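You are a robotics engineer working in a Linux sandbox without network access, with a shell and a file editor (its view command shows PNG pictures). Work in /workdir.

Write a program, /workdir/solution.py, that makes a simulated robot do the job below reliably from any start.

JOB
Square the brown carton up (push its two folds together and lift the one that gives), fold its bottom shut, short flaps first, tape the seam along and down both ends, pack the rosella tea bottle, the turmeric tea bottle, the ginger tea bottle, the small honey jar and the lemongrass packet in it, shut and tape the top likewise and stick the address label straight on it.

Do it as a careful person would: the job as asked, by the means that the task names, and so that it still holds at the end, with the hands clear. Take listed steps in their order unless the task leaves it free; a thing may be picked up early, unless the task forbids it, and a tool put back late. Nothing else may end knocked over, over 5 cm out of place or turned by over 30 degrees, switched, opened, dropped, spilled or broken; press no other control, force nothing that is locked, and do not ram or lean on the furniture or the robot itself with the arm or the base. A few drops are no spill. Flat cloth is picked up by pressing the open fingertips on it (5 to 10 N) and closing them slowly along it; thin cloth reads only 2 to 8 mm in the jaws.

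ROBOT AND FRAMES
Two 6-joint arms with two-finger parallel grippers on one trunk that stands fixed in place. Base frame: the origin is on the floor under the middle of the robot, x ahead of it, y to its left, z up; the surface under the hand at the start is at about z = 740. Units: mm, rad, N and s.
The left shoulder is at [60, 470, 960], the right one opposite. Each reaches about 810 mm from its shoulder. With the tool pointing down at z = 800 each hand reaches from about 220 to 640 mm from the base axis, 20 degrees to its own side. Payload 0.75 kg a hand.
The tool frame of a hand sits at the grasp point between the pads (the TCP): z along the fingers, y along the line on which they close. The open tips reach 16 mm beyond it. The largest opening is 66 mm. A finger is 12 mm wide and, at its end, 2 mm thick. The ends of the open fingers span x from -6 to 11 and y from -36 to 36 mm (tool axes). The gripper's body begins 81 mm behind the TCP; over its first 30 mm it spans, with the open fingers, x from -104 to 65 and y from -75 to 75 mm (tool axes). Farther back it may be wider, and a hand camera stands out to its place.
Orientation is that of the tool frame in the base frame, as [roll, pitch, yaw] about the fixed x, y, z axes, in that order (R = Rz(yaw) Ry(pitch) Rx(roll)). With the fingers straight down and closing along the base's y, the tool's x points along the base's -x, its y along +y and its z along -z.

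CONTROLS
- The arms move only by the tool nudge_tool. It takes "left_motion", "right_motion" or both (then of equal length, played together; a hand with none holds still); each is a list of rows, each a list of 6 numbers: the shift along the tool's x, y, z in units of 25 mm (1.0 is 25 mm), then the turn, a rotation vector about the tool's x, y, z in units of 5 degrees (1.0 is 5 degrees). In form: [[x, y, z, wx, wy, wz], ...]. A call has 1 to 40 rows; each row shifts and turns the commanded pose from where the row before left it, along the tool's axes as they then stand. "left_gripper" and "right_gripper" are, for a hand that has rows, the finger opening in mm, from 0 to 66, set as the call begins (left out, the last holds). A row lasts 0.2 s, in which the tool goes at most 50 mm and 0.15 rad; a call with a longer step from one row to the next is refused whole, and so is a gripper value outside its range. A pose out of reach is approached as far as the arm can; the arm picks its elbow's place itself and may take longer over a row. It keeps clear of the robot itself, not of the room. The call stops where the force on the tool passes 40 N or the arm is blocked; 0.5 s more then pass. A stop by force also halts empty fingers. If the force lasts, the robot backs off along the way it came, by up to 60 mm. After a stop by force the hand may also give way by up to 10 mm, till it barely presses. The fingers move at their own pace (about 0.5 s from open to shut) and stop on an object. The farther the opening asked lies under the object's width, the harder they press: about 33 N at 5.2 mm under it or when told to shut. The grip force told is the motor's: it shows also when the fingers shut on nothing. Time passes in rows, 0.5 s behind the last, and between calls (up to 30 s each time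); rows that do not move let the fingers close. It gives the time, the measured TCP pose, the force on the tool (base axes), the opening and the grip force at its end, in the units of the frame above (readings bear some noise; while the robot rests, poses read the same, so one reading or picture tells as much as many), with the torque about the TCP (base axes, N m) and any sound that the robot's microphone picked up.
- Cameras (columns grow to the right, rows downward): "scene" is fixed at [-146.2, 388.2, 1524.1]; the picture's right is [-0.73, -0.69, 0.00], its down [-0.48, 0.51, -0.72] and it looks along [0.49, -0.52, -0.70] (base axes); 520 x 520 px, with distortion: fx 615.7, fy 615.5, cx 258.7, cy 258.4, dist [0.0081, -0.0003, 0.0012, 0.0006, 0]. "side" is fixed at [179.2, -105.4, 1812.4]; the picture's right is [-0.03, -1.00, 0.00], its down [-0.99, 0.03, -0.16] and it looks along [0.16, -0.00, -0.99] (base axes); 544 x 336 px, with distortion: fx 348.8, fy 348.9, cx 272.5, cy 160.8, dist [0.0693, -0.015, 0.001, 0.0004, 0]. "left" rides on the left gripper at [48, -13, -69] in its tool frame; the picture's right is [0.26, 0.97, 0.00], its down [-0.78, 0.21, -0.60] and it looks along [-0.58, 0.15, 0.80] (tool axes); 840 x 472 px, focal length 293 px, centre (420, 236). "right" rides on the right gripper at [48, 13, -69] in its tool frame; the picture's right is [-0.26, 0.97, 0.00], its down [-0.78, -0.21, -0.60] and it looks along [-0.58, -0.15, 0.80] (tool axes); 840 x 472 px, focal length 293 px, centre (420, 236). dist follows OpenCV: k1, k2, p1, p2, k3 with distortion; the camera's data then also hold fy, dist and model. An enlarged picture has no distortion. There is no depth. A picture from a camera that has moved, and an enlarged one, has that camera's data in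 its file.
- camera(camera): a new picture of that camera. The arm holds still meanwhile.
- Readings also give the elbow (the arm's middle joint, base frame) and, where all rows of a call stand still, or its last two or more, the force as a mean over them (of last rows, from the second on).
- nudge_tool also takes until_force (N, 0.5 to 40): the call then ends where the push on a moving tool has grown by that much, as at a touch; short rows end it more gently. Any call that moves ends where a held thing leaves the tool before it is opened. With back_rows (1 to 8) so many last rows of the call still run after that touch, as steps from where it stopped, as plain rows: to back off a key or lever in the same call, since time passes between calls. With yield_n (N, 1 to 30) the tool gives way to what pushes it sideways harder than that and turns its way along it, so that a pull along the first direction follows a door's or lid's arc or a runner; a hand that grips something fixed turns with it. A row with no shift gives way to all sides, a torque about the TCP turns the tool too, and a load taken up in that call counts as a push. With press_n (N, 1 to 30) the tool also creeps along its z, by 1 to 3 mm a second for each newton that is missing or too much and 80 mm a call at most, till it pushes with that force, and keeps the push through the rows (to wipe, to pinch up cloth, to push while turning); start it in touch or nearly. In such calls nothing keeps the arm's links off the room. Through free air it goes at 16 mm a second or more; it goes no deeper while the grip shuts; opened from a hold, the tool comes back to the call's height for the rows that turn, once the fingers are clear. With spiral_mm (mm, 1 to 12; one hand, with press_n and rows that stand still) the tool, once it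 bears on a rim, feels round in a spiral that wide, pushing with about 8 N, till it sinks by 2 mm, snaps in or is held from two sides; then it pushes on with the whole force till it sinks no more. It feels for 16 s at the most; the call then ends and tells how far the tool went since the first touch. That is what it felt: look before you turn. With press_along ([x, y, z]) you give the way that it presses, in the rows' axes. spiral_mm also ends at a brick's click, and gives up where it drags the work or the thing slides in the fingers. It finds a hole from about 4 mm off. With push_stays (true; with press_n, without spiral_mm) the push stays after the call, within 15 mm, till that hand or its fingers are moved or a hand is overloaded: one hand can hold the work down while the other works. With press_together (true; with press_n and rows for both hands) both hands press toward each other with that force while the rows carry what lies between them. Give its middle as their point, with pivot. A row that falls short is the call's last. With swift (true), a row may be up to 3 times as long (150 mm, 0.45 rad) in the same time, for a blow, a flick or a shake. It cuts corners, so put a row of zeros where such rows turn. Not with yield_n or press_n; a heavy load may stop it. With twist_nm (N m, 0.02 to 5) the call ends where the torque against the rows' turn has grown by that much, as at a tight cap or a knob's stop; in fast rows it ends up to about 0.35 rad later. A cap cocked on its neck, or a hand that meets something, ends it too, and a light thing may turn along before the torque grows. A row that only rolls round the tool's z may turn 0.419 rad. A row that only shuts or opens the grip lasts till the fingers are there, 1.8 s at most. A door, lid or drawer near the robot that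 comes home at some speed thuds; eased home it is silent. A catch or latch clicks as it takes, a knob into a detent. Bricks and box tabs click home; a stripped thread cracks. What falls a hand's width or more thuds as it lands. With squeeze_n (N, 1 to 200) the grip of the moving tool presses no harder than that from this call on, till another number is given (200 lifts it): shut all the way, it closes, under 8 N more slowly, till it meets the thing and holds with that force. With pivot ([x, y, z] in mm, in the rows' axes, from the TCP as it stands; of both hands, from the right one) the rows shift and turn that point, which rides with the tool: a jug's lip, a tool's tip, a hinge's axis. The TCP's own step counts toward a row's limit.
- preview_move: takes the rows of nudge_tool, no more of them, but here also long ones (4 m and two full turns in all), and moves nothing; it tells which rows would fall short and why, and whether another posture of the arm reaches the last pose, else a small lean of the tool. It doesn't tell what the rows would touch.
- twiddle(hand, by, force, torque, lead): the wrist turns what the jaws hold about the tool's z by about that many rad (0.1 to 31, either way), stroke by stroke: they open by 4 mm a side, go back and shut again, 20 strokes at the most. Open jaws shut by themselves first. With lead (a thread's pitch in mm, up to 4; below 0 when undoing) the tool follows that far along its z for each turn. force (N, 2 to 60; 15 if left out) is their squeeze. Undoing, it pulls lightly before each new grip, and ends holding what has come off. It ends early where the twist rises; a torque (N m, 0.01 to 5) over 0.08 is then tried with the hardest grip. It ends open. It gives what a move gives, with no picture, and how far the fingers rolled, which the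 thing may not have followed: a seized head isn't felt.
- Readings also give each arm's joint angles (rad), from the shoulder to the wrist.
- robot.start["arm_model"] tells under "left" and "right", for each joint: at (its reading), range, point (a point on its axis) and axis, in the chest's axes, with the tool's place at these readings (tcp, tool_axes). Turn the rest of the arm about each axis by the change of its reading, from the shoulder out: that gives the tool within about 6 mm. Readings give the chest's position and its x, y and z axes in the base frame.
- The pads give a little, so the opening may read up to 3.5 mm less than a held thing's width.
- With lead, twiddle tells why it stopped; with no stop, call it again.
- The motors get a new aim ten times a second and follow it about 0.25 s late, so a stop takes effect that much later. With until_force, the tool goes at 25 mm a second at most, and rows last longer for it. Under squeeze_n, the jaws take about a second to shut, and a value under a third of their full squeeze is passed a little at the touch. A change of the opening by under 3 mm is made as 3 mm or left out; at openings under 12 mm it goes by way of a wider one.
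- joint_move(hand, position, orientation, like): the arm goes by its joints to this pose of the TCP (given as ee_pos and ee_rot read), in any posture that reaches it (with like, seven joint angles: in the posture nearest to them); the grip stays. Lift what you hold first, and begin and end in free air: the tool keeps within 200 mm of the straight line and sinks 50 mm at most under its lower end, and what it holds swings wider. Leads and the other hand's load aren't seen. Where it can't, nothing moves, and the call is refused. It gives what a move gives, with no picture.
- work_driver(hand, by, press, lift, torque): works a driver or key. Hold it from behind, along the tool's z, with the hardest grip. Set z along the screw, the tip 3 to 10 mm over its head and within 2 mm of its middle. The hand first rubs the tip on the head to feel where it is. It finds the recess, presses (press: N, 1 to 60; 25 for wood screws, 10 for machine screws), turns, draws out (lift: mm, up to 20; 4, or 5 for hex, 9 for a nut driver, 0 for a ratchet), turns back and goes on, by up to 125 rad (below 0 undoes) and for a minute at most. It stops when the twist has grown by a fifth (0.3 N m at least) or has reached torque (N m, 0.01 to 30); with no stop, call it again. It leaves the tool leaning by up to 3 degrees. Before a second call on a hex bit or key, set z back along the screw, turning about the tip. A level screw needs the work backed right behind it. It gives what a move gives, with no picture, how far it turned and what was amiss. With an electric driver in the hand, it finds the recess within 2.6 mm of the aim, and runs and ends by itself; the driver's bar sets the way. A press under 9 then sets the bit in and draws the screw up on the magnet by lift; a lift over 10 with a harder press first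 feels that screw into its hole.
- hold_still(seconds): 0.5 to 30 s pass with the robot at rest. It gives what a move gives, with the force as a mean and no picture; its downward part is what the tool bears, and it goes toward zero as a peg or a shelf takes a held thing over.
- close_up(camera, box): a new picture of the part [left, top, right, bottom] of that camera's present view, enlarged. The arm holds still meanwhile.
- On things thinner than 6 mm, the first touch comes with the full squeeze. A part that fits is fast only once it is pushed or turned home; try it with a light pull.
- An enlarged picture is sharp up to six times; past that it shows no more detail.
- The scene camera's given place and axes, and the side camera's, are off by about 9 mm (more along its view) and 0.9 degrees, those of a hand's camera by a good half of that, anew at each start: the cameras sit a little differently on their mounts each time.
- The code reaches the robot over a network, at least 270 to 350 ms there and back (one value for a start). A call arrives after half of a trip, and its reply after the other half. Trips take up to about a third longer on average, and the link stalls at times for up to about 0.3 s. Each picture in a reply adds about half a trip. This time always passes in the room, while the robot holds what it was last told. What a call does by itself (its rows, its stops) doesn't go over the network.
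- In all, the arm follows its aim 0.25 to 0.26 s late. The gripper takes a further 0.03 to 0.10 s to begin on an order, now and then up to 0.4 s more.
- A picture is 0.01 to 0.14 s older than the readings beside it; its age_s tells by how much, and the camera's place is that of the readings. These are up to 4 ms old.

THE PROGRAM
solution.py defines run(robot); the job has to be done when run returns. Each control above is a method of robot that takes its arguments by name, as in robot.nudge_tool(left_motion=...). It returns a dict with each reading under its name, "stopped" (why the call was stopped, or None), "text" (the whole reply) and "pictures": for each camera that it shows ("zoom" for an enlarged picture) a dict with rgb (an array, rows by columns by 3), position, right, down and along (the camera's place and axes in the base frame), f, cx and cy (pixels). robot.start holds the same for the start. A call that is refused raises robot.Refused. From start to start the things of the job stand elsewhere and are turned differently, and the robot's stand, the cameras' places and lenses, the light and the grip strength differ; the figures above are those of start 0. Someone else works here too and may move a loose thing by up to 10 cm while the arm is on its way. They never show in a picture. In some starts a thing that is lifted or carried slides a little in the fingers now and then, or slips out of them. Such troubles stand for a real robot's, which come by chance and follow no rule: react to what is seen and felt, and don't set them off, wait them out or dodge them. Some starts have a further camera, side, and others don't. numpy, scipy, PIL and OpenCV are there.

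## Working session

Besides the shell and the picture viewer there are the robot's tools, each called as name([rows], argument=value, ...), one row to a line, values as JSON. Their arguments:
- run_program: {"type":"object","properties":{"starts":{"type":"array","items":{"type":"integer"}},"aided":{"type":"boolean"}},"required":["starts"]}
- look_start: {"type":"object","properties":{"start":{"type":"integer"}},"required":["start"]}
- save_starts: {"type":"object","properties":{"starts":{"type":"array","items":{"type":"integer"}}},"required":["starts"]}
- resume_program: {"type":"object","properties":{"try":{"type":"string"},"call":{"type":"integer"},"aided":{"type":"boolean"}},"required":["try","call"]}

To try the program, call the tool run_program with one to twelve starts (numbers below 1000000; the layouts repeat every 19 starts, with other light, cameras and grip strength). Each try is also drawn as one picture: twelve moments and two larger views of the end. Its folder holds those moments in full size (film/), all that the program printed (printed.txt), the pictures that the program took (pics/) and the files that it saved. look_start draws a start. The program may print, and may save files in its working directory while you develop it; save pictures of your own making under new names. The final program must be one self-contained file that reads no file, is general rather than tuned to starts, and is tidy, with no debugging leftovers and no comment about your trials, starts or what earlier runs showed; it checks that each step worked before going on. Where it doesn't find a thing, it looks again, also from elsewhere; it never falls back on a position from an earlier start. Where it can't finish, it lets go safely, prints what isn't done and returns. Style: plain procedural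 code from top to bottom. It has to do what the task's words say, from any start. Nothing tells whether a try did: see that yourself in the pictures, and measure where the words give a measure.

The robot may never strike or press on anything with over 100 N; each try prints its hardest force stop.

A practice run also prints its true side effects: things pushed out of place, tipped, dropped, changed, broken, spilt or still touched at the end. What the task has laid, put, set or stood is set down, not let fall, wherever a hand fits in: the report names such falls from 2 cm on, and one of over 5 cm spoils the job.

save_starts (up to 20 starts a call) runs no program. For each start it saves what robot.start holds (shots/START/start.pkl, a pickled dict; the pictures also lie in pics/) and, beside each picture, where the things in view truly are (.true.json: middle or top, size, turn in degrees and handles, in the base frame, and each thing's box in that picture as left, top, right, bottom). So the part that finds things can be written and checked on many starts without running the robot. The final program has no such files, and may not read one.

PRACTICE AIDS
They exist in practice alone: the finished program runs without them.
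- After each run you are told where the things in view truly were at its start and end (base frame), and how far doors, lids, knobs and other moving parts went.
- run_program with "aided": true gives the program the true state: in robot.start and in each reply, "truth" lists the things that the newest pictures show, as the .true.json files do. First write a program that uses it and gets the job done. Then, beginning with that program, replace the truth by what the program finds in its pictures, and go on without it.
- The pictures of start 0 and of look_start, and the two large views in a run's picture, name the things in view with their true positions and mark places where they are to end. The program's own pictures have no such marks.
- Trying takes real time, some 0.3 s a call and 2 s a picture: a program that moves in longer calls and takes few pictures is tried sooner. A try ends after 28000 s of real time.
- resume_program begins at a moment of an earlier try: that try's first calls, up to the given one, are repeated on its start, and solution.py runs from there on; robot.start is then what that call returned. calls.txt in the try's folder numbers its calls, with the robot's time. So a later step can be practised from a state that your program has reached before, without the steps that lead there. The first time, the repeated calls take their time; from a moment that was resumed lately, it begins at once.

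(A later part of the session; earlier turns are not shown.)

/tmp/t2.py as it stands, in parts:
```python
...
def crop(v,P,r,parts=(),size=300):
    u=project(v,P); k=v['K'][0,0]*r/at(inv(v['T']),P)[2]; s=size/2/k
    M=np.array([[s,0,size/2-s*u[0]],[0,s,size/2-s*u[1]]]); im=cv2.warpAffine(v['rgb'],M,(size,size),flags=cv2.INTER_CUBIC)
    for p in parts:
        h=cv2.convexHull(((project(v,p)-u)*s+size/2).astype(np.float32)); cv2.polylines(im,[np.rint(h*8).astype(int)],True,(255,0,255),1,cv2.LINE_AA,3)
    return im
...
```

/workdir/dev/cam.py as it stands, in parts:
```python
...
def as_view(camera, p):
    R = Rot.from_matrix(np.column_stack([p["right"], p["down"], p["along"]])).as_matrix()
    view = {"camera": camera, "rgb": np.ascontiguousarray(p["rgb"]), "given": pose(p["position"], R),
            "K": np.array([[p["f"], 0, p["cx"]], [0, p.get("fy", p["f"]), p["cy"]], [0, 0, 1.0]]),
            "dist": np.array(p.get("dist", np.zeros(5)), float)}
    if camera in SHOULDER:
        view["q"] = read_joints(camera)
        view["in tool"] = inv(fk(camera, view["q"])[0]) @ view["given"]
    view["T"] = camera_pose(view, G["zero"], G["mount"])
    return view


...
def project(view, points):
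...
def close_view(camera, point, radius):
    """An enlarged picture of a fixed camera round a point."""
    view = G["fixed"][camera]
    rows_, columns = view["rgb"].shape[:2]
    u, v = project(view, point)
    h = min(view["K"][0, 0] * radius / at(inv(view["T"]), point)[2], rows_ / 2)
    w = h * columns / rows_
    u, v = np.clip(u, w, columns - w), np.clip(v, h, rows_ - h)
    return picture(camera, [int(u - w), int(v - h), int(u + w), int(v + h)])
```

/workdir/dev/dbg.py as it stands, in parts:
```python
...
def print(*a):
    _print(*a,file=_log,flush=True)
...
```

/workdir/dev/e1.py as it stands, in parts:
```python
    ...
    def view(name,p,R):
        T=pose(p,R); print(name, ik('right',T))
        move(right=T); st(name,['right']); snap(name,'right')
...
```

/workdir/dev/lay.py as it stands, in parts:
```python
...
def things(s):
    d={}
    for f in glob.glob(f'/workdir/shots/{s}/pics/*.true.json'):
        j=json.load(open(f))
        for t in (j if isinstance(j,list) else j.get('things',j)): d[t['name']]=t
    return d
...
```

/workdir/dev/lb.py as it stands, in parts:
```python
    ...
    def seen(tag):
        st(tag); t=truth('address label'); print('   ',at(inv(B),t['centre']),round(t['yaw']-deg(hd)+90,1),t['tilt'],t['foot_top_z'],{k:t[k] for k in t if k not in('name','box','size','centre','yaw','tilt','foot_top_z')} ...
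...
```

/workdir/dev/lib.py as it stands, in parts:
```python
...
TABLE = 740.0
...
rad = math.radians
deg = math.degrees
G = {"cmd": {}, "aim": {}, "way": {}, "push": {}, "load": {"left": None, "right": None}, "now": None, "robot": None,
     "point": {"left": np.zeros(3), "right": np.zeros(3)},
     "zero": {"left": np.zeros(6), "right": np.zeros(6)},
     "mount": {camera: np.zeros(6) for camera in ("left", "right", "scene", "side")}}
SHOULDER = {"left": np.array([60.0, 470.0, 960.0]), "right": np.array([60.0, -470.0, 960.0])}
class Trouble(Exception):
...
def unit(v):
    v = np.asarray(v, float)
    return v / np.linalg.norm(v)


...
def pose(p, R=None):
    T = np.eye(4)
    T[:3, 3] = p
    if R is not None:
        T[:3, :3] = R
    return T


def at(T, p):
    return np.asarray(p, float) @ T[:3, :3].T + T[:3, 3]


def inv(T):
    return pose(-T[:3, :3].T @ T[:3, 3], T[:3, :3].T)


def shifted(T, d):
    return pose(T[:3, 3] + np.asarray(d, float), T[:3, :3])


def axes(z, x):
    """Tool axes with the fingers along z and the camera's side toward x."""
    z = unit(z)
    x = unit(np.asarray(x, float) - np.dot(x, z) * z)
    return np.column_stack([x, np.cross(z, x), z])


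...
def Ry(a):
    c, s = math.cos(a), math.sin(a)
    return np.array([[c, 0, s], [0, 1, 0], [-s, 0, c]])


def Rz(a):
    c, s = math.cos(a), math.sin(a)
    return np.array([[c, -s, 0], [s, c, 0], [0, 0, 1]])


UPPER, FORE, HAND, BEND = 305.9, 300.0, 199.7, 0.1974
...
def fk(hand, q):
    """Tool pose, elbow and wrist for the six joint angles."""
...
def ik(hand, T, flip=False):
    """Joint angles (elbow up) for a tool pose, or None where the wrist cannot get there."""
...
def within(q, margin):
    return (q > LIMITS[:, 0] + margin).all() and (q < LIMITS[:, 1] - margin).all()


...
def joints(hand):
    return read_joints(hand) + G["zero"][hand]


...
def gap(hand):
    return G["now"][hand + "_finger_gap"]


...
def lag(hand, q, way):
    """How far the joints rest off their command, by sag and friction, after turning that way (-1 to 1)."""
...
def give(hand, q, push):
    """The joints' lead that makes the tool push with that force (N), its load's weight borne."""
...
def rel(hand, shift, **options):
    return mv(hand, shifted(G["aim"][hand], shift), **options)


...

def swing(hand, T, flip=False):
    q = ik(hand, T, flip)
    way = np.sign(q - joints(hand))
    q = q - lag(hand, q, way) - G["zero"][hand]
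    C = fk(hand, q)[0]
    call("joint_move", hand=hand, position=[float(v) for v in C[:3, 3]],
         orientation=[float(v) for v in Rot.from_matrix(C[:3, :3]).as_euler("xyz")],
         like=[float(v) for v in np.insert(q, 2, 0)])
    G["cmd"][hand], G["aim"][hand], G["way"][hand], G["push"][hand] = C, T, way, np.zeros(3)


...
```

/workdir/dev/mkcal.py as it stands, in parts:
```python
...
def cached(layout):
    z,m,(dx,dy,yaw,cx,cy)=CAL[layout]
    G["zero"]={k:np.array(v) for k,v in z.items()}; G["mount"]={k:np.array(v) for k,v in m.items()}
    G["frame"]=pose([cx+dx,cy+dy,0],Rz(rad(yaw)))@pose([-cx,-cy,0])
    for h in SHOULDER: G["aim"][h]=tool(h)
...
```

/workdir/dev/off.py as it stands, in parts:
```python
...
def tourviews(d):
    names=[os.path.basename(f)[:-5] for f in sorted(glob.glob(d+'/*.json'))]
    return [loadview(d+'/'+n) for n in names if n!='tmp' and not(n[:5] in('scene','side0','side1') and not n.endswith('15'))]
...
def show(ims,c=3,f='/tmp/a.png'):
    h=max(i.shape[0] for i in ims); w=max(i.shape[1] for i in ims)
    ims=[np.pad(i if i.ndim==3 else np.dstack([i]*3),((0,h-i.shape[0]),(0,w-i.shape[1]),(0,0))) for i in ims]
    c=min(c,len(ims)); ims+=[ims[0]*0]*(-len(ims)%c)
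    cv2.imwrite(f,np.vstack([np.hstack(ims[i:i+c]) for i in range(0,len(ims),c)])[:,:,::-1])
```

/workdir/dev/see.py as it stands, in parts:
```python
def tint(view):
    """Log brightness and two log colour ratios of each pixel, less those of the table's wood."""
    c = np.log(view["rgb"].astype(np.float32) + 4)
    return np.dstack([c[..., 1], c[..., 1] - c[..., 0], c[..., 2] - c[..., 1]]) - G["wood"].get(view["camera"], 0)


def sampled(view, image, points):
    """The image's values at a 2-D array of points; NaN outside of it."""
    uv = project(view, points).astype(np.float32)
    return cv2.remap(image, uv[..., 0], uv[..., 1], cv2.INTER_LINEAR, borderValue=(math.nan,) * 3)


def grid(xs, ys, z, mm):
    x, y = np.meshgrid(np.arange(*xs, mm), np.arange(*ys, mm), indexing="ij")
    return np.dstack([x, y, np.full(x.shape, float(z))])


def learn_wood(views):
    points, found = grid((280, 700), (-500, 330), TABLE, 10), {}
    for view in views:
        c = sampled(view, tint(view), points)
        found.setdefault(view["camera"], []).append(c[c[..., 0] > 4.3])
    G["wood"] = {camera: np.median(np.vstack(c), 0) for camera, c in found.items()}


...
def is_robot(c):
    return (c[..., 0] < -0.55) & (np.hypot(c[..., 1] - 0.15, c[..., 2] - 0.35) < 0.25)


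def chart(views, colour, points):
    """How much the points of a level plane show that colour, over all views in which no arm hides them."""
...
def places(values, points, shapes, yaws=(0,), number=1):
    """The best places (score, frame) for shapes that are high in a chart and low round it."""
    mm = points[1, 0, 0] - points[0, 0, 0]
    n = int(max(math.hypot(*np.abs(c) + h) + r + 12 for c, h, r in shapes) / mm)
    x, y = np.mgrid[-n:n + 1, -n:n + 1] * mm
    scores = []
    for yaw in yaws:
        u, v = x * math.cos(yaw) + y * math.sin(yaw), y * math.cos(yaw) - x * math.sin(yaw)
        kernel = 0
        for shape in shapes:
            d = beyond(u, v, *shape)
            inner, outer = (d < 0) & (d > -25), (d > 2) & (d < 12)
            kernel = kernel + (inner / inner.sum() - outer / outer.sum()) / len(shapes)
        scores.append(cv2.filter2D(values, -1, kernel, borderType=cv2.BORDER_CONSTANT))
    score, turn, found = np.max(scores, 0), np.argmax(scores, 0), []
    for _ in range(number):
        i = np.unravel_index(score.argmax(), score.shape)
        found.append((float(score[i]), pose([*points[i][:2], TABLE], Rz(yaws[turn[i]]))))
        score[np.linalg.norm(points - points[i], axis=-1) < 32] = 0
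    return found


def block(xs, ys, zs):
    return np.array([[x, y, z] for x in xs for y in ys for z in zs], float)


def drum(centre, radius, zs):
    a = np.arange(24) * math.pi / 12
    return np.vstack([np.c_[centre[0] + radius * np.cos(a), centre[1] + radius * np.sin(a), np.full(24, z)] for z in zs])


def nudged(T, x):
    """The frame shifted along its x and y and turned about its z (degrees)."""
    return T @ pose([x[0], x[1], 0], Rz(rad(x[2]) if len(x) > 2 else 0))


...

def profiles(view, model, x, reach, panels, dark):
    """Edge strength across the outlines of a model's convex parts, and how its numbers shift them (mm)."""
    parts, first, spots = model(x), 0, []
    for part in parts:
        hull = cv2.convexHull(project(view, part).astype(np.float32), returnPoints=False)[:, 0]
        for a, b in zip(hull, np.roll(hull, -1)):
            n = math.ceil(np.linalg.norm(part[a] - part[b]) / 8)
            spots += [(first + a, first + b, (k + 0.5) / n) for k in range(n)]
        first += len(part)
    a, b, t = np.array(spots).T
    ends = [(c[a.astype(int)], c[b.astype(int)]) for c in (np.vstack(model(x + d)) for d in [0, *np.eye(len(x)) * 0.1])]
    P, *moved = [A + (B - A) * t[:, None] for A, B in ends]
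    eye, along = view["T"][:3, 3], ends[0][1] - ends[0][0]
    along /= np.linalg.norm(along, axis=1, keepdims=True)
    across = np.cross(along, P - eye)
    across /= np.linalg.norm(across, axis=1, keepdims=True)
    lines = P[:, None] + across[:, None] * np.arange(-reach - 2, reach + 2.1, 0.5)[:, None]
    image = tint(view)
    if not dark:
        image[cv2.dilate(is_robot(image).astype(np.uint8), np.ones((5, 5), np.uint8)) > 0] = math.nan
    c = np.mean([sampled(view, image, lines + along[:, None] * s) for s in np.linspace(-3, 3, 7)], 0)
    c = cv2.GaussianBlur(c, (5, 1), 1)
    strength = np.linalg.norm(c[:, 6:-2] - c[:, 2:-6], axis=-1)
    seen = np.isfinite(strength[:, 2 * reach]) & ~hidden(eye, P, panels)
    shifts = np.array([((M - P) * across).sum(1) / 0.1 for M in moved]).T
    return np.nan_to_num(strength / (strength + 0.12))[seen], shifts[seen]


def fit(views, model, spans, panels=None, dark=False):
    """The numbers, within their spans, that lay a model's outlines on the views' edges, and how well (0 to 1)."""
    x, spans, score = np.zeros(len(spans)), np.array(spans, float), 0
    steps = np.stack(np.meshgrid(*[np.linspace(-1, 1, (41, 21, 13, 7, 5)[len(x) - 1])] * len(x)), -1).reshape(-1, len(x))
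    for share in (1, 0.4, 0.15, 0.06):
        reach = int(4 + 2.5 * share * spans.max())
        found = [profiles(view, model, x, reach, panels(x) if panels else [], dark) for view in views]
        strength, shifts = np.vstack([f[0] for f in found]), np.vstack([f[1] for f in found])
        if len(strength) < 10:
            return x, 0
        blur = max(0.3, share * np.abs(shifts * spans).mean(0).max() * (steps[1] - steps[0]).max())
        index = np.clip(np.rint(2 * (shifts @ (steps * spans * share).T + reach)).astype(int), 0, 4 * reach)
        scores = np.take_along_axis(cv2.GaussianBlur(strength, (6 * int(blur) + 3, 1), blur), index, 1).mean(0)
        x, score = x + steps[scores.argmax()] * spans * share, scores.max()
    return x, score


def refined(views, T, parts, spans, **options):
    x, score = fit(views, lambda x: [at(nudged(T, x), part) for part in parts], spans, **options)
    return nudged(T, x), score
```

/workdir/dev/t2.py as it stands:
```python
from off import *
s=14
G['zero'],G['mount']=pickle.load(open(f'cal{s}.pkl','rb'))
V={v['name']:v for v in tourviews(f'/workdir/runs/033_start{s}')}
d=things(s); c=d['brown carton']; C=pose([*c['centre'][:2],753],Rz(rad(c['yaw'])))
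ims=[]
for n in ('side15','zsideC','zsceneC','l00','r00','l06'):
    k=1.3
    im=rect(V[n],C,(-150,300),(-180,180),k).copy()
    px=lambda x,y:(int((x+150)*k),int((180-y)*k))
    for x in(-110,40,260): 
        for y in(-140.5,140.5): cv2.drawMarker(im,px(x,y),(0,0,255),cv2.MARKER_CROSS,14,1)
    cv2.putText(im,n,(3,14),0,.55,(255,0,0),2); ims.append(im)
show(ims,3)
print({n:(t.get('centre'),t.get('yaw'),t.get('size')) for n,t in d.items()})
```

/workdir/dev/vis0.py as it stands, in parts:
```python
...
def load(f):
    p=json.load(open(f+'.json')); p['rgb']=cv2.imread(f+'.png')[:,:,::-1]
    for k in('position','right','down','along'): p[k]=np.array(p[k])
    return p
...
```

View /tmp/a.png

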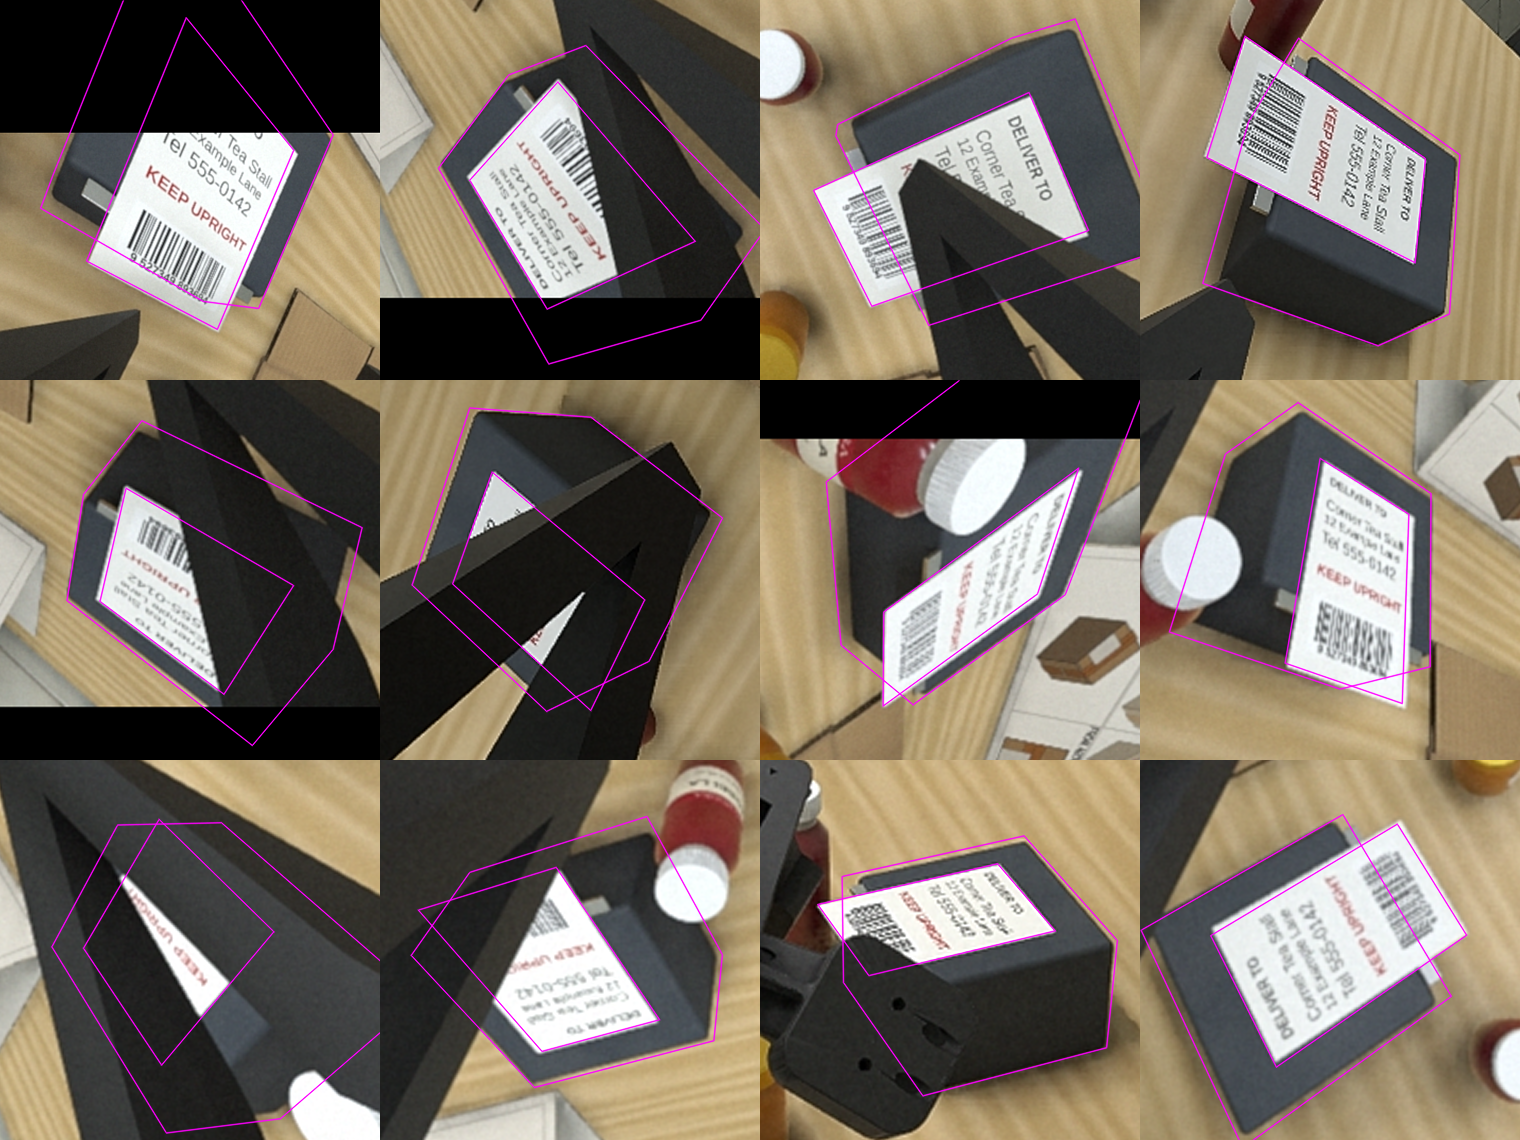

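```bash
cd /workdir/dev
cat > room.py <<'E'


def solid(T, xs, ys, zs, radius=0):
    """A box in a frame, grown by a radius."""
    low, high = np.array([xs, ys, zs], float).T
    return inv(T @ pose((low + high) / 2)), (high - low) / 2, radius


def furnish(near, far):
    """The table, the board behind it and the robot's own stand as obstacles."""
    world, wide = np.eye(4), (-2000, 2000)
    G["room"]["table"] = [solid(world, (near, 2000), wide, (0, TABLE))]
    G["room"]["board"] = [solid(pose([far, 0, TABLE], Ry(rad(12))), (0, 300), (-480, 120), (0, 420))]
    G["room"]["stand"] = [solid(world, (-500, 172), wide, (0, 834))] + [solid(pose(p), (0, 0), (0, 0), (-130, -20), 88) for p in SHOULDER.values()]


def hand_balls(hand, opening):
    """Balls (x, y, z, radius) in the tool's axes that cover a hand and its wrist."""
    balls = [(51, -13 if hand == "left" else 13, -82, 18), (30, 0, -98, 14), (-58, 0, -118, 29), (-88, 0, -118, 29),
             (0, 0, -130, 42), (0, 0, -165, 42), (0, 0, -200, 47)]
    balls += [(x, y, -88, 15) for x in (-12, 12) for y in np.linspace(-62, 62, 7)]
    for z in (13, 5, -6, -20, -38, -60):
        r = 0.2 * (16 - z) + 1.5
        wide = 6 + 0.34 * (16 - z) - r
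        balls += [(x, side * (opening / 2 + r - 1), z, r) for side in (-1, 1) for x in (-wide, wide)]
    return np.array(balls, float)


def carried(T, balls):
    return np.c_[at(T, balls[:, :3]), balls[:, 3]]


def arm_balls(hand, q, opening):
    T, elbow, wrist = fk(hand, q)
    forearm = np.c_[np.linspace(wrist, elbow, 7)[1:], np.full(6, 42)]
    return np.vstack([carried(T, hand_balls(hand, opening)), forearm])


def distance(balls, solids):
    """The least gap between balls and solids."""
    if not solids:
        return 1000.0
    frames, halves, radii = (np.array(column) for column in zip(*solids))
    d = np.abs(balls[:, :3] @ frames[:, :3, :3].transpose(0, 2, 1) + frames[:, None, :3, 3]) - halves[:, None]
    return float((np.linalg.norm(np.maximum(d, 0), axis=2) + np.minimum(d.max(2), 0) - radii[:, None] - balls[:, 3]).min())


def obstacles(*without):
    return [s for name, solids in G["room"].items() if not name.startswith(without) for s in solids]


def posture(hand, T, flip=False):
    """Joint angles for a pose that lies well within the arm's reach, else None."""
    q = ik(hand, T, flip)
    if q is None or np.linalg.norm(at(T, [0, 0, -HAND]) - SHOULDER[hand]) > 599 or abs(q[4]) < 0.15:
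        return None
    return q if within(q - G["zero"][hand], 0.06) else None


def room_for(hand, poses, opening, solids, load=None):
    """The least gap that the arm and its load keep at these poses; -1000 if one is out of reach."""
    postures = [posture(hand, T) for T in poses]
    if any(q is None for q in postures) or (len(poses) > 1 and np.abs(np.diff(postures, axis=0)).max() > 2.5):
        return -1000.0
    balls = [arm_balls(hand, q, opening) for q in postures] + ([] if load is None else [carried(T, load) for T in poses])
    return distance(np.vstack(balls), solids)


def between(hand, A, B, n=10):
    """Poses from A to B with the joints turning evenly."""
    a, b = ik(hand, A), ik(hand, B)
    return [A, B] if a is None or b is None else [fk(hand, q)[0] for q in np.linspace(a, b, n + 1)]


def route(hand, start, goal):
    """Joint angles at which to stop on a free way to the goal."""
    other = "left" if hand == "right" else "right"
    solids, others = obstacles(), arm_balls(other, joints(other), gap(other))

    def room(q):
        balls = arm_balls(hand, q, gap(hand))
        apart = np.linalg.norm(balls[:, None, :3] - others[:, :3], axis=2) - balls[:, 3:] - others[:, 3]
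        return min(distance(balls, solids), apart.min() - 25)

    ends = [(fk(hand, q)[0][:3, 3], room(q)) for q in (start, goal)]

    def free(q):
        need = min(25, *(gap_ + 0.15 * np.linalg.norm(fk(hand, q)[0][:3, 3] - p) for p, gap_ in ends)) - 4
        return within(q - G["zero"][hand], 0.01) and room(q) > need

    chance = np.random.default_rng(0)
    for spread in np.linspace(0, 0.7, 1500):
        vias = [start + (goal - start) * t + chance.normal(0, spread, 6) for t in (0.25, 0.75)] if spread else []
        legs = list(zip([start] + vias, vias + [goal]))
        if all(free(q) and q[2] > 0.45 for q in vias) and all(
                free(q) for a, b in legs for q in np.linspace(a, b, 3 + int(np.abs(b - a).max() / 0.05))[1:-1]):
            return [q for a, b in legs for q in np.linspace(a, b, 2 + int((np.abs(b - a) * [1, 1, 1, 0.8, 1, 0.3]).max() / 0.9))[1:]]
    raise Trouble(f"the {hand} hand finds no free way")


def set_grip(hand, opening, **options):
    return rel(hand, [0, 0, 0], grip=opening, rest=3, **options)


def go(hand, T, opening=None, flip=False):
    """Take an empty hand to a pose by a free way, its fingers set first."""
    if opening is not None and abs(gap(hand) - opening) > 2:
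        set_grip(hand, opening, squeeze_n=200)
    goal = ik(hand, T, flip)
    if goal is None:
        raise Trouble(f"the {hand} hand cannot reach {np.round(T[:3, 3])}")
    for q in route(hand, joints(hand), goal):
        swing(hand, q)


def rest(*hands):
    for hand in hands or SHOULDER:
        if np.abs(G["aim"][hand] - REST[hand]).max() > 0.01:
            go(hand, REST[hand], 66)
E
python3 - <<'E'
import re
p='/workdir/dev/lib.py'; s=open(p).read()
s=s.replace('''def swing(hand, T, flip=False):
    q = ik(hand, T, flip)
    way = np.sign(q - joints(hand))
    q = q - lag(hand, q, way) - G["zero"][hand]
    C = fk(hand, q)[0]
''','''def swing(hand, goal):
    """Turn the joints to these angles; this also ties the arm's command to a known pose."""
    way = np.clip((goal - joints(hand)) / 0.005, -1, 1)
    q = goal - lag(hand, goal, way) + give(hand, goal, np.zeros(3)) - G["zero"][hand]
    T, C = fk(hand, goal)[0], fk(hand, q)[0]
''')
s=s.replace('''     "zero": {''','''     "wood": {}, "room": {}, "fixed": {},
     "zero": {''')
open(p,'w').write(s)
p='/workdir/dev/cam.py'; s=open(p).read()
s=s.replace('rows_, columns = view["rgb"].shape[:2]','rows_, columns = view["size"]').replace('''"dist": np.array(p.get("dist", np.zeros(5)), float)}''','''"dist": np.array(p.get("dist", np.zeros(5)), float), "size": p["rgb"].shape[:2]}''')
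open(p,'w').write(s)
E
grep -n "joint_move" -r ../runs/06[0-4]*/calls.txt | head -5; sed -n 1,12p ../runs/047_start14/calls.txt; python3 - <<'E'
import pickle,glob
for d in sorted(glob.glob('/workdir/runs/0[45]*_start14'))[:40]:
    try: R=pickle.load(open(d+'/rec.pkl','rb'))
    except Exception: continue
    t=None
    for r in R:
        if r['name']=='joint_move' and t: print(d[-12:],round(r['reply']['time_s']-t,1),{k:v for k,v in r['reply'].items() if not k.startswith(('left','right','chest','truth','time'))})
        t=r['reply'].get('time_s',t)
E
```

```text
../runs/060_start14/calls.txt:2:2 2.9 s joint_move
../runs/060_start14/calls.txt:3:3 6.1 s joint_move
../runs/060_start14/calls.txt:7:7 11.4 s joint_move
../runs/060_start14/calls.txt:10:10 16.0 s joint_move
../runs/060_start14/calls.txt:13:13 21.1 s joint_move
1 0.2 s camera
2 2.9 s joint_move
3 6.1 s joint_move
4 8.0 s nudge_tool
5 8.4 s camera
6 9.1 s close_up
7 11.4 s joint_move
8 13.3 s nudge_tool
9 13.6 s close_up
10 16.0 s joint_move
11 18.2 s nudge_tool
12 18.8 s close_up
/040_start14 2.5 {'stopped': None}
/043_start14 3.2 {'stopped': None}
/043_start14 3.4 {'stopped': None}
/043_start14 2.7 {'stopped': None}
/043_start14 2.9 {'stopped': None}
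/043_start14 3.0 {'stopped': None}
/043_start14 1.6 {'stopped': None}
/046_start14 3.4 {'stopped': None}
/047_start14 3.8 {'stopped': None}
```

```bash
cd /workdir/dev; python3 - <<'E'
p='/workdir/dev/see.py'; s=open(p).read()
s=s.replace('''    """The frame shifted along its x and y and turned about its z (degrees)."""
    return T @ pose([x[0], x[1], 0], Rz(rad(x[2]) if len(x) > 2 else 0))''','''    """The frame shifted on the table and turned about the upright (degrees)."""
    return pose(T[:3, 3] + [x[0], x[1], 0], Rz(rad(x[2]) if len(x) > 2 else 0) @ T[:3, :3])''')
s=s.replace("kernel, borderType=cv2.BORDER_CONSTANT)","kernel, borderType=cv2.BORDER_REPLICATE)")
s=s.replace('''def profiles(view, model, x, reach, panels, dark):''','''def profiles(view, image, model, x, reach, panels):''')
s=s.replace('''    image = tint(view)
    if not dark:
        image[cv2.dilate(is_robot(image).astype(np.uint8), np.ones((5, 5), np.uint8)) > 0] = math.nan
''','')
s=s.replace('''    for share in (1, 0.4, 0.15, 0.06):''','''    images = [tint(view) for view in views]
    for image in [] if dark else images:
        robot = cv2.erode(is_robot(image).astype(np.uint8), np.ones((5, 5), np.uint8))
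        image[cv2.dilate(robot, np.ones((11, 11), np.uint8)) > 0] = math.nan
    for share in (1, 0.4, 0.15, 0.06):''')
s=s.replace("[profiles(view, model, x, reach, panels(x) if panels else [], dark) for view in views]","[profiles(view, image, model, x, reach, panels(x) if panels else []) for view, image in zip(views, images)]")
s=s.replace('''def refined(views, T, parts, spans, **options):
    x, score = fit(views, lambda x: [at(nudged(T, x), part) for part in parts], spans, **options)''','''def sharpest(views, point, number=10):
    """The views that show a point largest."""
    sizes = [view["K"][0, 0] / at(inv(view["T"]), point)[2] for view in views]
    shown = [np.all(np.abs(project(view, point)[::-1] / view["size"] - 0.5) < 0.48) for view in views]
    return [views[i] for i in np.argsort(sizes)[::-1] if shown[i] and sizes[i] > 0][:number]


def refined(views, T, parts, spans, **options):
    views = sharpest(views, at(T, np.vstack(parts).mean(0)))
    if not views:
        return T, 0
    x, score = fit(views, lambda x: [at(nudged(T, x), part) for part in parts], spans, **options)''')
open(p,'w').write(s)
E
cat > find.py <<'E'


GOODS = {
    "jar": {"colour": "gold", "half": (0, 0), "radius": 25, "height": 64, "width": 48, "top": drum((0, 0), 23, (53, 63))},
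    "packet": {"colour": "green", "half": (40, 22.5), "radius": 0, "height": 60, "width": 45, "top": block((-40, 40), (-22.5, 22.5), (0, 60))},
    "bottle": {"colour": "white", "half": (0, 0), "radius": 20, "height": 111, "width": 30, "top": drum((0, 0), 15.2, (95, 110.5))},
}
FLAT = [block((-140.5, 140.5), (-261, 111), (2, 9)), block((68, 140), (-43, -37), (12,)), block((-140, -68), (-43, -37), (12,))]
GUN = [drum((36, 8.5), 54, (-23, 24.5)), drum((36, 8.5), 36, (26, 26.5)), drum((141.5, -50.5), 12, (-26, 26)), block((-153, -24), (-28, -6), (-14, 14))]
LABEL = block((-57, 57), (-38, 38), (0,))
WHOLE = ((150, 800), (-780, 480))


def heading_of(T):
    return math.atan2(T[1, 0], T[0, 0])


def wrapped(angle, period=2 * math.pi):
    return (angle + period / 2) % period - period / 2


def find_table(views):
    """The table's near and left edges and the foot of the board behind it."""
    points = grid(*WHOLE, TABLE, 5)
    wood = cv2.medianBlur((chart(views, "wood", points) > 0.4).astype(np.uint8), 7) > 0
    xs, ys = points[:, 0, 0], points[0, :, 1]
    near = np.median(xs[wood[:, (ys > -450) & (ys < 300)].argmax(0)])
    left = np.median(ys[::-1][wood[(xs > near) & (xs < 650), ::-1].argmax(1)])
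    behind = ~wood[xs > 520][:, (ys > -330) & (ys < -110)]
    behind[-1] = True
    far = np.percentile(xs[xs > 520][behind.argmax(0)], 30)
    G["table"] = {"near": near, "left": left, "far": far}
    furnish(near, far)


def on_table(points, margin=0):
    x, y, edge = points[..., 0], points[..., 1], G["table"]
    return (x > edge["near"] + margin) & (y < edge["left"] - margin) & ((x < edge["far"] - margin) | (y > 120))


def find_flat(views):
    """The flat carton's frame: under the middle of its lowest wall, x away from the robot, y toward the left fold."""
    points = grid(*WHOLE, TABLE + 10, 2.5)
    shade = chart(views, "shade", points)
    shade[~on_table(points, 5)] = np.median(shade)
    shapes = [((0, -75), (140, 185), 0), ((103, -40), (36, 2), 1), ((-103, -40), (36, 2), 1)]
    score, F = places(shade, points, shapes, np.radians(np.arange(-70, 71, 1.5)))[0]
    F, edges = refined(views, F, FLAT, (5, 5, 2))
    note("flat", round(score, 2), round(edges, 2), show_frame(F))  #D
    return F if score > 0.12 and edges > 0.4 else None


def find_gun(views):
    """The lying gun's frame: at its middle, x from the handle to the nose."""
    points = grid(WHOLE[0], (-800, -150), TABLE + 50, 2.5)
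    shapes = [((36, 8.5), (0, 0), 36), ((-88, -17), (64, 11), 0)]
    score, K = places(chart(views, "blue", points), points, shapes, np.radians(np.arange(0, 360, 2)))[0]
    K, edges = refined(views, shifted(K, [0, 0, 29]), GUN, (5, 5, 4), dark=True)
    note("gun", round(score, 2), round(edges, 2), show_frame(K))  #D
    if score < 0.45:
        return None
    G["room"]["gun"] = [solid(K, (36, 36), (8.5, 8.5), (-29, 0), 40), solid(K, (-6, 78), (-34, 51), (-29, 29)), solid(K, (-18, 90), (-8, 25), (-29, 29)),
                        solid(K, (20, 52), (-46, 63), (-29, 29)), solid(K, (60, 154), (-63, -15), (-29, 29)), solid(K, (-153, 0), (-29, -5), (-29, 16))]
    return K


def find_label(views):
    """The frame of the label on its feeder: at its middle, x from its free end into the feeder."""
    points = grid(WHOLE[0], (-250, 480), TABLE + 75, 2.5)
    white = chart(views, "white", points) * on_table(points)
    score, L = places(white, points, [((0, 0), (57, 38), 0)], np.radians(np.arange(-80, 81, 2)))[0]
    L, edges = refined(views, shifted(L, [0, 0, 75]), [LABEL], (5, 5, 3), dark=True)
    note("label", round(score, 2), round(edges, 2), show_frame(L))  #D
    if score < 0.5:
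        return None
    G["room"]["feeder"] = [solid(L, (-33, 85), (-60, 60), (-75, 0))]
    G["room"]["label"] = [solid(L, (-57, 0), (-38, 38), (-2, 0))]
    return L


def spots_of(views, kind, xs, ys, number):
    """The likeliest places (score, frame) of a kind of goods, by the colour of its top."""
    good = GOODS[kind]
    points = grid(xs, ys, TABLE + good["height"] - 5, 2)
    values = chart(views, good["colour"], points)
    if kind == "packet":
        return places(values, points, [((0, 0), good["half"], 0)], np.radians(np.arange(0, 180, 5)), number)
    return places(values, points, [((0, 0), (0, 0), good["top"][0, 0])], number=number)


def pinned(views, kind, T, span=4):
    return refined(views, T, [GOODS[kind]["top"]], (span, span, 6) if kind == "packet" else (span, span))[0]


def stand_good(name, T):
    good = GOODS[name.split()[0]]
    (a, b), r = good["half"], good["radius"]
    G["goods"][name] = T
    G["room"][name] = [solid(T, (-a, a), (-b, b), (0, good["height"] - 0.65 * r), r)]


def find_goods(views):
    """Find the goods that are still to be packed; tells whether all were seen."""
    taken, complete = [], True
    for kind in ("bottle", "jar", "packet"):
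        names = [name for name in G["goods"] if name.startswith(kind)]
        spots = spots_of(views, kind, (G["table"]["near"] - 20, 720), (-330, G["table"]["left"] + 20), 8) if names else []
        note(kind, [round(s, 2) for s, T in spots[:len(names) + 2]])  #D
        for name in names:
            fair = [T for score, T in spots if score > 0.42 and on_table(T[:3, 3]) and all(np.linalg.norm(T[:3, 3] - p) > 34 for p in taken)
                    and distance(np.array([[*T[:2, 3], TABLE + 30, 0]]), G["room"].get("gun", []) + G["room"].get("feeder", []) + G["room"].get("inside", [])) > 8]
            complete = complete and bool(fair)
            if fair:
                taken.append(fair[0][:3, 3])
                stand_good(name, pinned(views, kind, fair[0]))
    keep("goods", views)  #D
    return complete


def panels_of(B, shear, flaps, depth):
    """The four walls and four upper flaps (+x, -x, +y, -y; degrees inward) of the carton whose rim has the frame B."""
    walls, leaves = [], []
    for ends, angle, drop in zip((((1, -1), (1, 1)), ((-1, 1), (-1, -1)), ((1, 1), (-1, 1)), ((-1, -1), (1, -1))), np.radians(flaps), (0, 0, 3.5, 3.5)):
        a, b = (np.array([78.5 * sx, 113.5 * sy + 78.5 * sx * math.tan(rad(shear)), -drop]) for sx, sy in ends)
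        walls.append(at(B, [a, b, a - Z * (depth - drop), b - Z * (depth - drop)]))
        along = unit(b - a)
        inward = np.cross(Z, along)
        lift = (inward * (1 - math.cos(angle)) + Z * math.sin(angle)) * 1.75
        a, b, leaf = a + 4 * along + lift, b - 4 * along + lift, 75 * (Z * math.cos(angle) + inward * math.sin(angle))
        leaves.append(at(B, [a, b, a + leaf, b + leaf]))
    return walls + leaves


def place_carton(**state):
    carton = G.setdefault("carton", {})
    carton.update(state)
    G["room"]["carton"] = []
    for a, b, c, _ in panels_of(**carton):
        frame = pose(a, axes(np.cross(b - a, c - a), b - a))
        G["room"]["carton"].append(solid(frame, (0, np.linalg.norm(b - a)), (0, np.linalg.norm(c - a)), (0, 0), 2))
    G["room"]["inside"] = [solid(carton["B"], (-78, 78), (-113, 113), (-carton["depth"], -60))]


def fit_carton(views, span, flap_span):
    """Refine the carton's place, shear and flaps; returns how well its edges agree with the views."""
    B, shear, flaps, depth = (G["carton"][key] for key in ("B", "shear", "flaps", "depth"))
    flaps = np.array(flaps, float)

    def body(x):
        return panels_of(nudged(B, x), shear + x[3], flaps, depth)

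    x, score = fit(views, lambda x: body(x)[:8 if flap_span == 0 else 4], (span, span, span / 2.5, 4), body)
    B, shear = nudged(B, x), shear + x[3]
    for i in range(4 if flap_span else 0):
        def leaves(x):
            return panels_of(B, shear, flaps + np.eye(4)[i] * x[0], depth)

        flaps[i] += fit(views, lambda x: [leaves(x)[4 + i]], (flap_span,), leaves)[0][0]
    x, score = fit(views, body, (4, 4, 2, 2), body)
    place_carton(B=nudged(B, x), shear=shear + x[3], flaps=flaps)
    return score
E
cat > /tmp/t4.py <<'E'
exec(open('/tmp/t2.py').read().split("if __name__")[0])
for f in('room.py','find.py'): exec(compile(open('/workdir/dev/'+f).read(),f,'exec'))
note=print; keep=lambda *a,**k:0
def show_frame(T): return f"({T[0,3]:.1f},{T[1,3]:.1f},{deg(heading_of(T)):.1f})"
if __name__=='__main__':
  for s in (19,14,10,5):
    cached(s%19); G['wood']={}; G['room']={}; vs=tourviews(f'/workdir/runs/033_start{s}'); t=time.time(); learn_wood(vs)
    find_table(vs); print(s,G['table']); find_flat(vs); find_gun(vs); find_label(vs)
    G['goods']=dict.fromkeys(['jar','packet','bottle 1','bottle 2','bottle 3']); print(find_goods(vs),{n:show_frame(T) for n,T in G['goods'].items()},time.time()-t)
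    print({n[:6]:(at(G['frame'],t['centre'])[:2].round(),round(t['yaw']+deg(heading_of(G['frame'])))) for n,t in things(s%19).items() if 'carton ' not in n})
E
python3 /tmp/t4.py
```

```text
19 {'near': np.float64(185.0), 'left': np.float64(455.0), 'far': np.float64(658.0)}
flat 0.31 0.45 (364.6,-170.4,2.7)
gun 0.71 0.62 (380.4,-563.7,11.1)
label 0.86 0.62 (474.2,83.3,1.4)
bottle [0.87, 0.86, 0.84, 0.38, 0.34]
jar [0.75, 0.47, 0.11]
packet [0.67, 0.41, 0.41]
True {'jar': '(335.2,20.9,0.0)', 'packet': '(329.9,221.5,103.2)', 'bottle 1': '(259.6,-1.1,0.0)', 'bottle 2': '(243.7,208.5,0.0)', 'bottle 3': '(427.2,188.9,0.0)'} 6.548110008239746
{'brown ': (array([ 364., -167.]), -89), 'rosell': (array([429., 190.]), -142), 'turmer': (array([260.,   1.]), -7), 'ginger': (array([245., 211.]), -157), 'small ': (array([336.,  23.]), -97), 'lemong': (array([331., 223.]), 103), 'addres': (array([475.,  85.]), -89), 'label ': (array([501.,  85.]), -89)}
14 {'near': np.float64(190.0), 'left': np.float64(475.0), 'far': np.float64(660.0)}
flat 0.34 0.48 (367.8,-77.8,1.4)
gun 0.64 0.7 (378.2,-469.9,10.0)
label 0.89 0.68 (481.7,173.4,0.3)
bottle [0.84, 0.83, 0.82, 0.38, 0.35]
jar [0.7, 0.49, 0.11]
packet [0.73, 0.51, 0.49]
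True {'jar': '(319.4,138.6,0.0)', 'packet': '(337.3,256.7,87.5)', 'bottle 1': '(254.0,251.4,0.0)', 'bottle 2': '(250.3,177.5,0.0)', 'bottle 3': '(424.2,277.1,0.0)'} 6.012696981430054
{'brown ': (array([366., -76.]), -89), 'rosell': (array([419., 278.]), 114), 'turmer': (array([247., 178.]), -91), 'ginger': (array([250., 253.]), -105), 'small ': (array([316., 139.]), 89), 'lemong': (array([332., 258.]), 88), 'addres': (array([478., 176.]), -89)}
10 {'near': np.float64(270.0), 'left': np.float64(395.0), 'far': np.float64(745.0)}
flat 0.35 0.54 (459.4,-224.4,33.2)
gun 0.74 0.74 (494.8,-594.7,24.1)
label 0.86 0.7 (592.8,70.5,1.0)
bottle [0.88, 0.87, 0.85, 0.16, 0.15]
jar [0.56, 0.5, 0.15]
packet [0.51, 0.3, 0.28]
True {'jar': '(500.1,207.3,0.0)', 'packet': '(450.4,133.8,-0.9)', 'bottle 1': '(314.7,-23.0,0.0)', 'bottle 2': '(408.8,-44.2,0.0)', 'bottle 3': '(389.6,65.4,0.0)'} 5.732800006866455
{'brown ': (array([ 462., -215.]), -56), 'rosell': (array([312., -19.]), -84), 'turmer': (array([407., -37.]), -157), 'ginger': (array([385.,  72.]), 40), 'small ': (array([492., 216.]), 95), 'lemong': (array([443., 141.]), -179), 'addres': (array([589.,  82.]), -88), 'label ': (array([615.,  83.]), -88)}
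5 {'near': np.float64(190.0), 'left': np.float64(395.0), 'far': np.float64(600.0)}
flat 0.22 0.4 (310.2,-242.5,-0.9)
gun 0.72 0.67 (403.7,-614.5,-2.9)
label 0.82 0.69 (439.6,-6.6,-17.6)
bottle [0.87, 0.87, 0.86, 0.42, 0.35]
jar [0.64, 0.49, 0.11]
packet [0.61, 0.35, 0.28]
True {'jar': '(305.2,-2.7,0.0)', 'packet': '(363.8,187.4,150.6)', 'bottle 1': '(239.8,173.1,0.0)', 'bottle 2': '(300.4,73.0,0.0)', 'bottle 3': '(208.2,19.2,0.0)'} 6.282897710800171
{'brown ': (array([ 303., -240.]), -93), 'rosell': (array([306.,  74.]), 113), 'turmer': (array([214.,  20.]), 29), 'ginger': (array([246., 174.]), 57), 'small ': (array([311.,  -2.]), 112), 'lemong': (array([370., 187.]), 152), 'addres': (array([446.,  -7.]), -108), 'label ': (array([470., -15.]), -108)}
```

```bash
cd /workdir/dev; cat > /tmp/t5.py <<'E'
exec(open('/tmp/t4.py').read().split("if __name__=='__main__':\n  for s")[0])
s=5
cached(s%19); G['wood']={}; G['room']={}; vs=tourviews(f'/workdir/runs/033_start{s}'); learn_wood(vs)
find_table(vs); F=find_flat(vs)
show([crop(v,at(F,[0,-75,0]),250,[at(F,p) for p in FLAT],500) for v in sharpest(vs,at(F,[0,-75,0]),9)],3)
E
python3 /tmp/t5.py
```

```text
flat 0.22 0.4 (310.2,-242.5,-0.9)
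```

View /tmp/a.png

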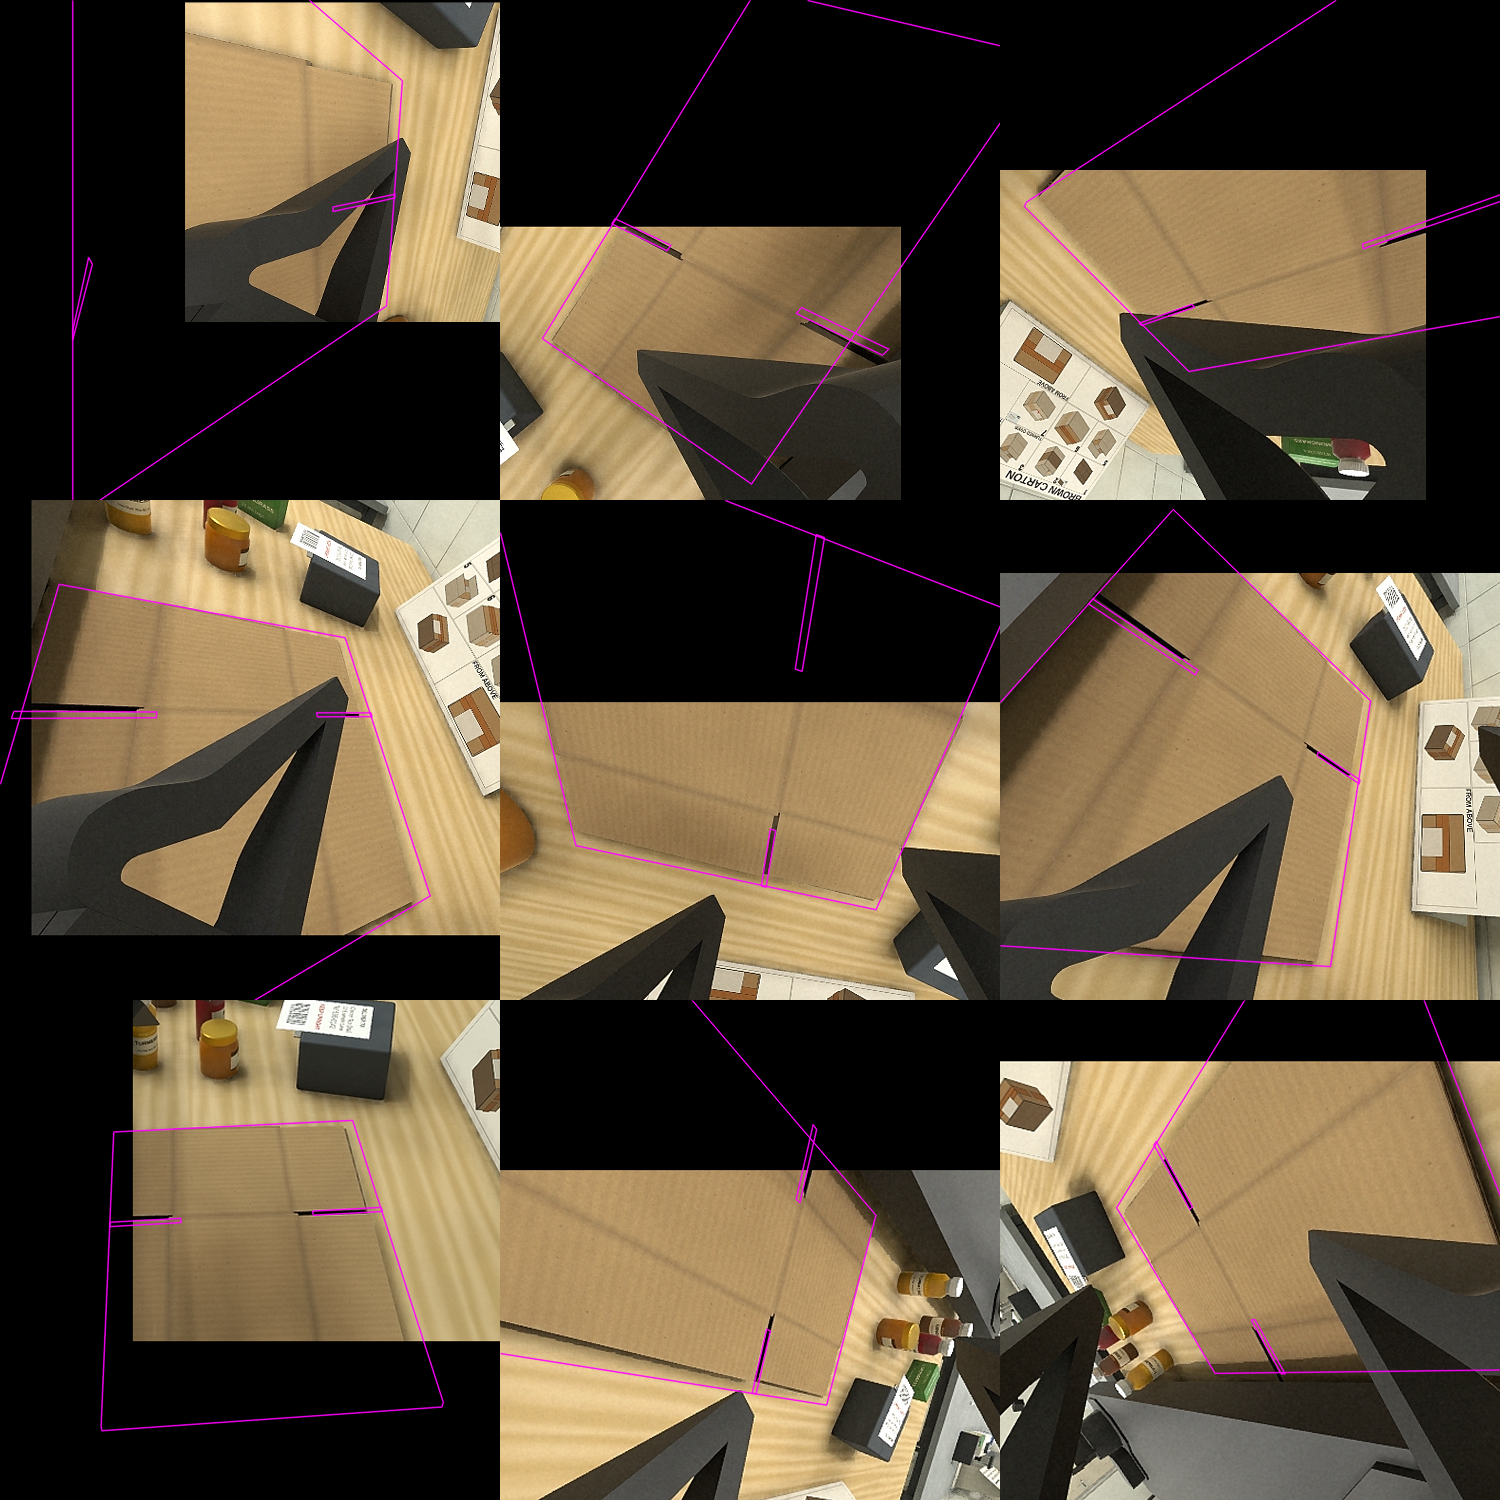

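```bash
cd /workdir/dev; python3 - <<'E'
p='/workdir/dev/see.py'; s=open(p).read()
s=s.replace('''    parts, first, spots = model(x), 0, []
    for part in parts:
        hull = cv2.convexHull(project(view, part).astype(np.float32), returnPoints=False)[:, 0]
''','''    eye, first, spots = view["T"][:3, 3], 0, []
    for part in model(x):
        d = (part - eye) @ axes(part.mean(0) - eye, (1, 0.1, 0.01))
        hull = cv2.convexHull((d[:, :2] / np.maximum(d[:, 2:], 1)).astype(np.float32), returnPoints=False)[:, 0]
''')
s=s.replace('''    eye, along = view["T"][:3, 3], ends[0][1] - ends[0][0]
''','''    along = ends[0][1] - ends[0][0]
''')
s=s.replace("def sharpest(views, point, number=10)","def sharpest(views, point, number=20)")
open(p,'w').write(s)
p='/workdir/dev/find.py'; s=open(p).read()
s=s.replace("    F, edges = refined(views, F, FLAT, (5, 5, 2))","    note(show_frame(F))  #D\n    F, edges = refined(views, F, FLAT, (10, 10, 4))")
open(p,'w').write(s)
E
python3 /tmp/t4.py | grep -B1 flat;  python3 /tmp/t5.py
```

```text
(365.0,-167.5,0.5)
flat 0.31 0.44 (364.3,-170.1,2.6)
--
(367.5,-75.0,0.5)
flat 0.34 0.47 (368.1,-77.8,1.3)
--
(460.0,-225.0,33.5)
flat 0.35 0.49 (461.3,-226.6,34.3)
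--
(310.0,-240.0,-2.5)
flat 0.22 0.48 (296.8,-241.1,-1.7)
(310.0,-240.0,-2.5)
flat 0.22 0.48 (296.8,-241.1,-1.7)
```

```bash
cd /workdir/dev; cat > /tmp/t5.py <<'E'
exec(open('/tmp/t4.py').read().split("if __name__=='__main__':\n  for s")[0])
s=19
cached(s%19); G['wood']={}; G['room']={}; vs=tourviews(f'/workdir/runs/033_start{s}'); learn_wood(vs)
t=things(s%19)['brown carton']; F=G['frame']@pose([*t['centre'][:2],740],Rz(rad(t['yaw']+90)))
ims=[]
for P in ([0,110,5],[0,-260,5],[140,-40,8],[-140,-40,8],[140,110,5],[140,-260,5]):
    w=[v for v in sharpest(vs,at(F,P),30) if not is_robot(sampled(v,tint(v),at(F,P)+grid((-12,13),(-12,13),0,6))).any()]
    ims+=[crop(v,at(F,P),45,[at(F,block((-140.5,140.5),(-260,110),(0,)))]+[at(F,p) for p in FLAT[1:]],250) for v in w[:6]]
show(ims,6)
E
python3 /tmp/t5.py
```

```text
(no output)
```

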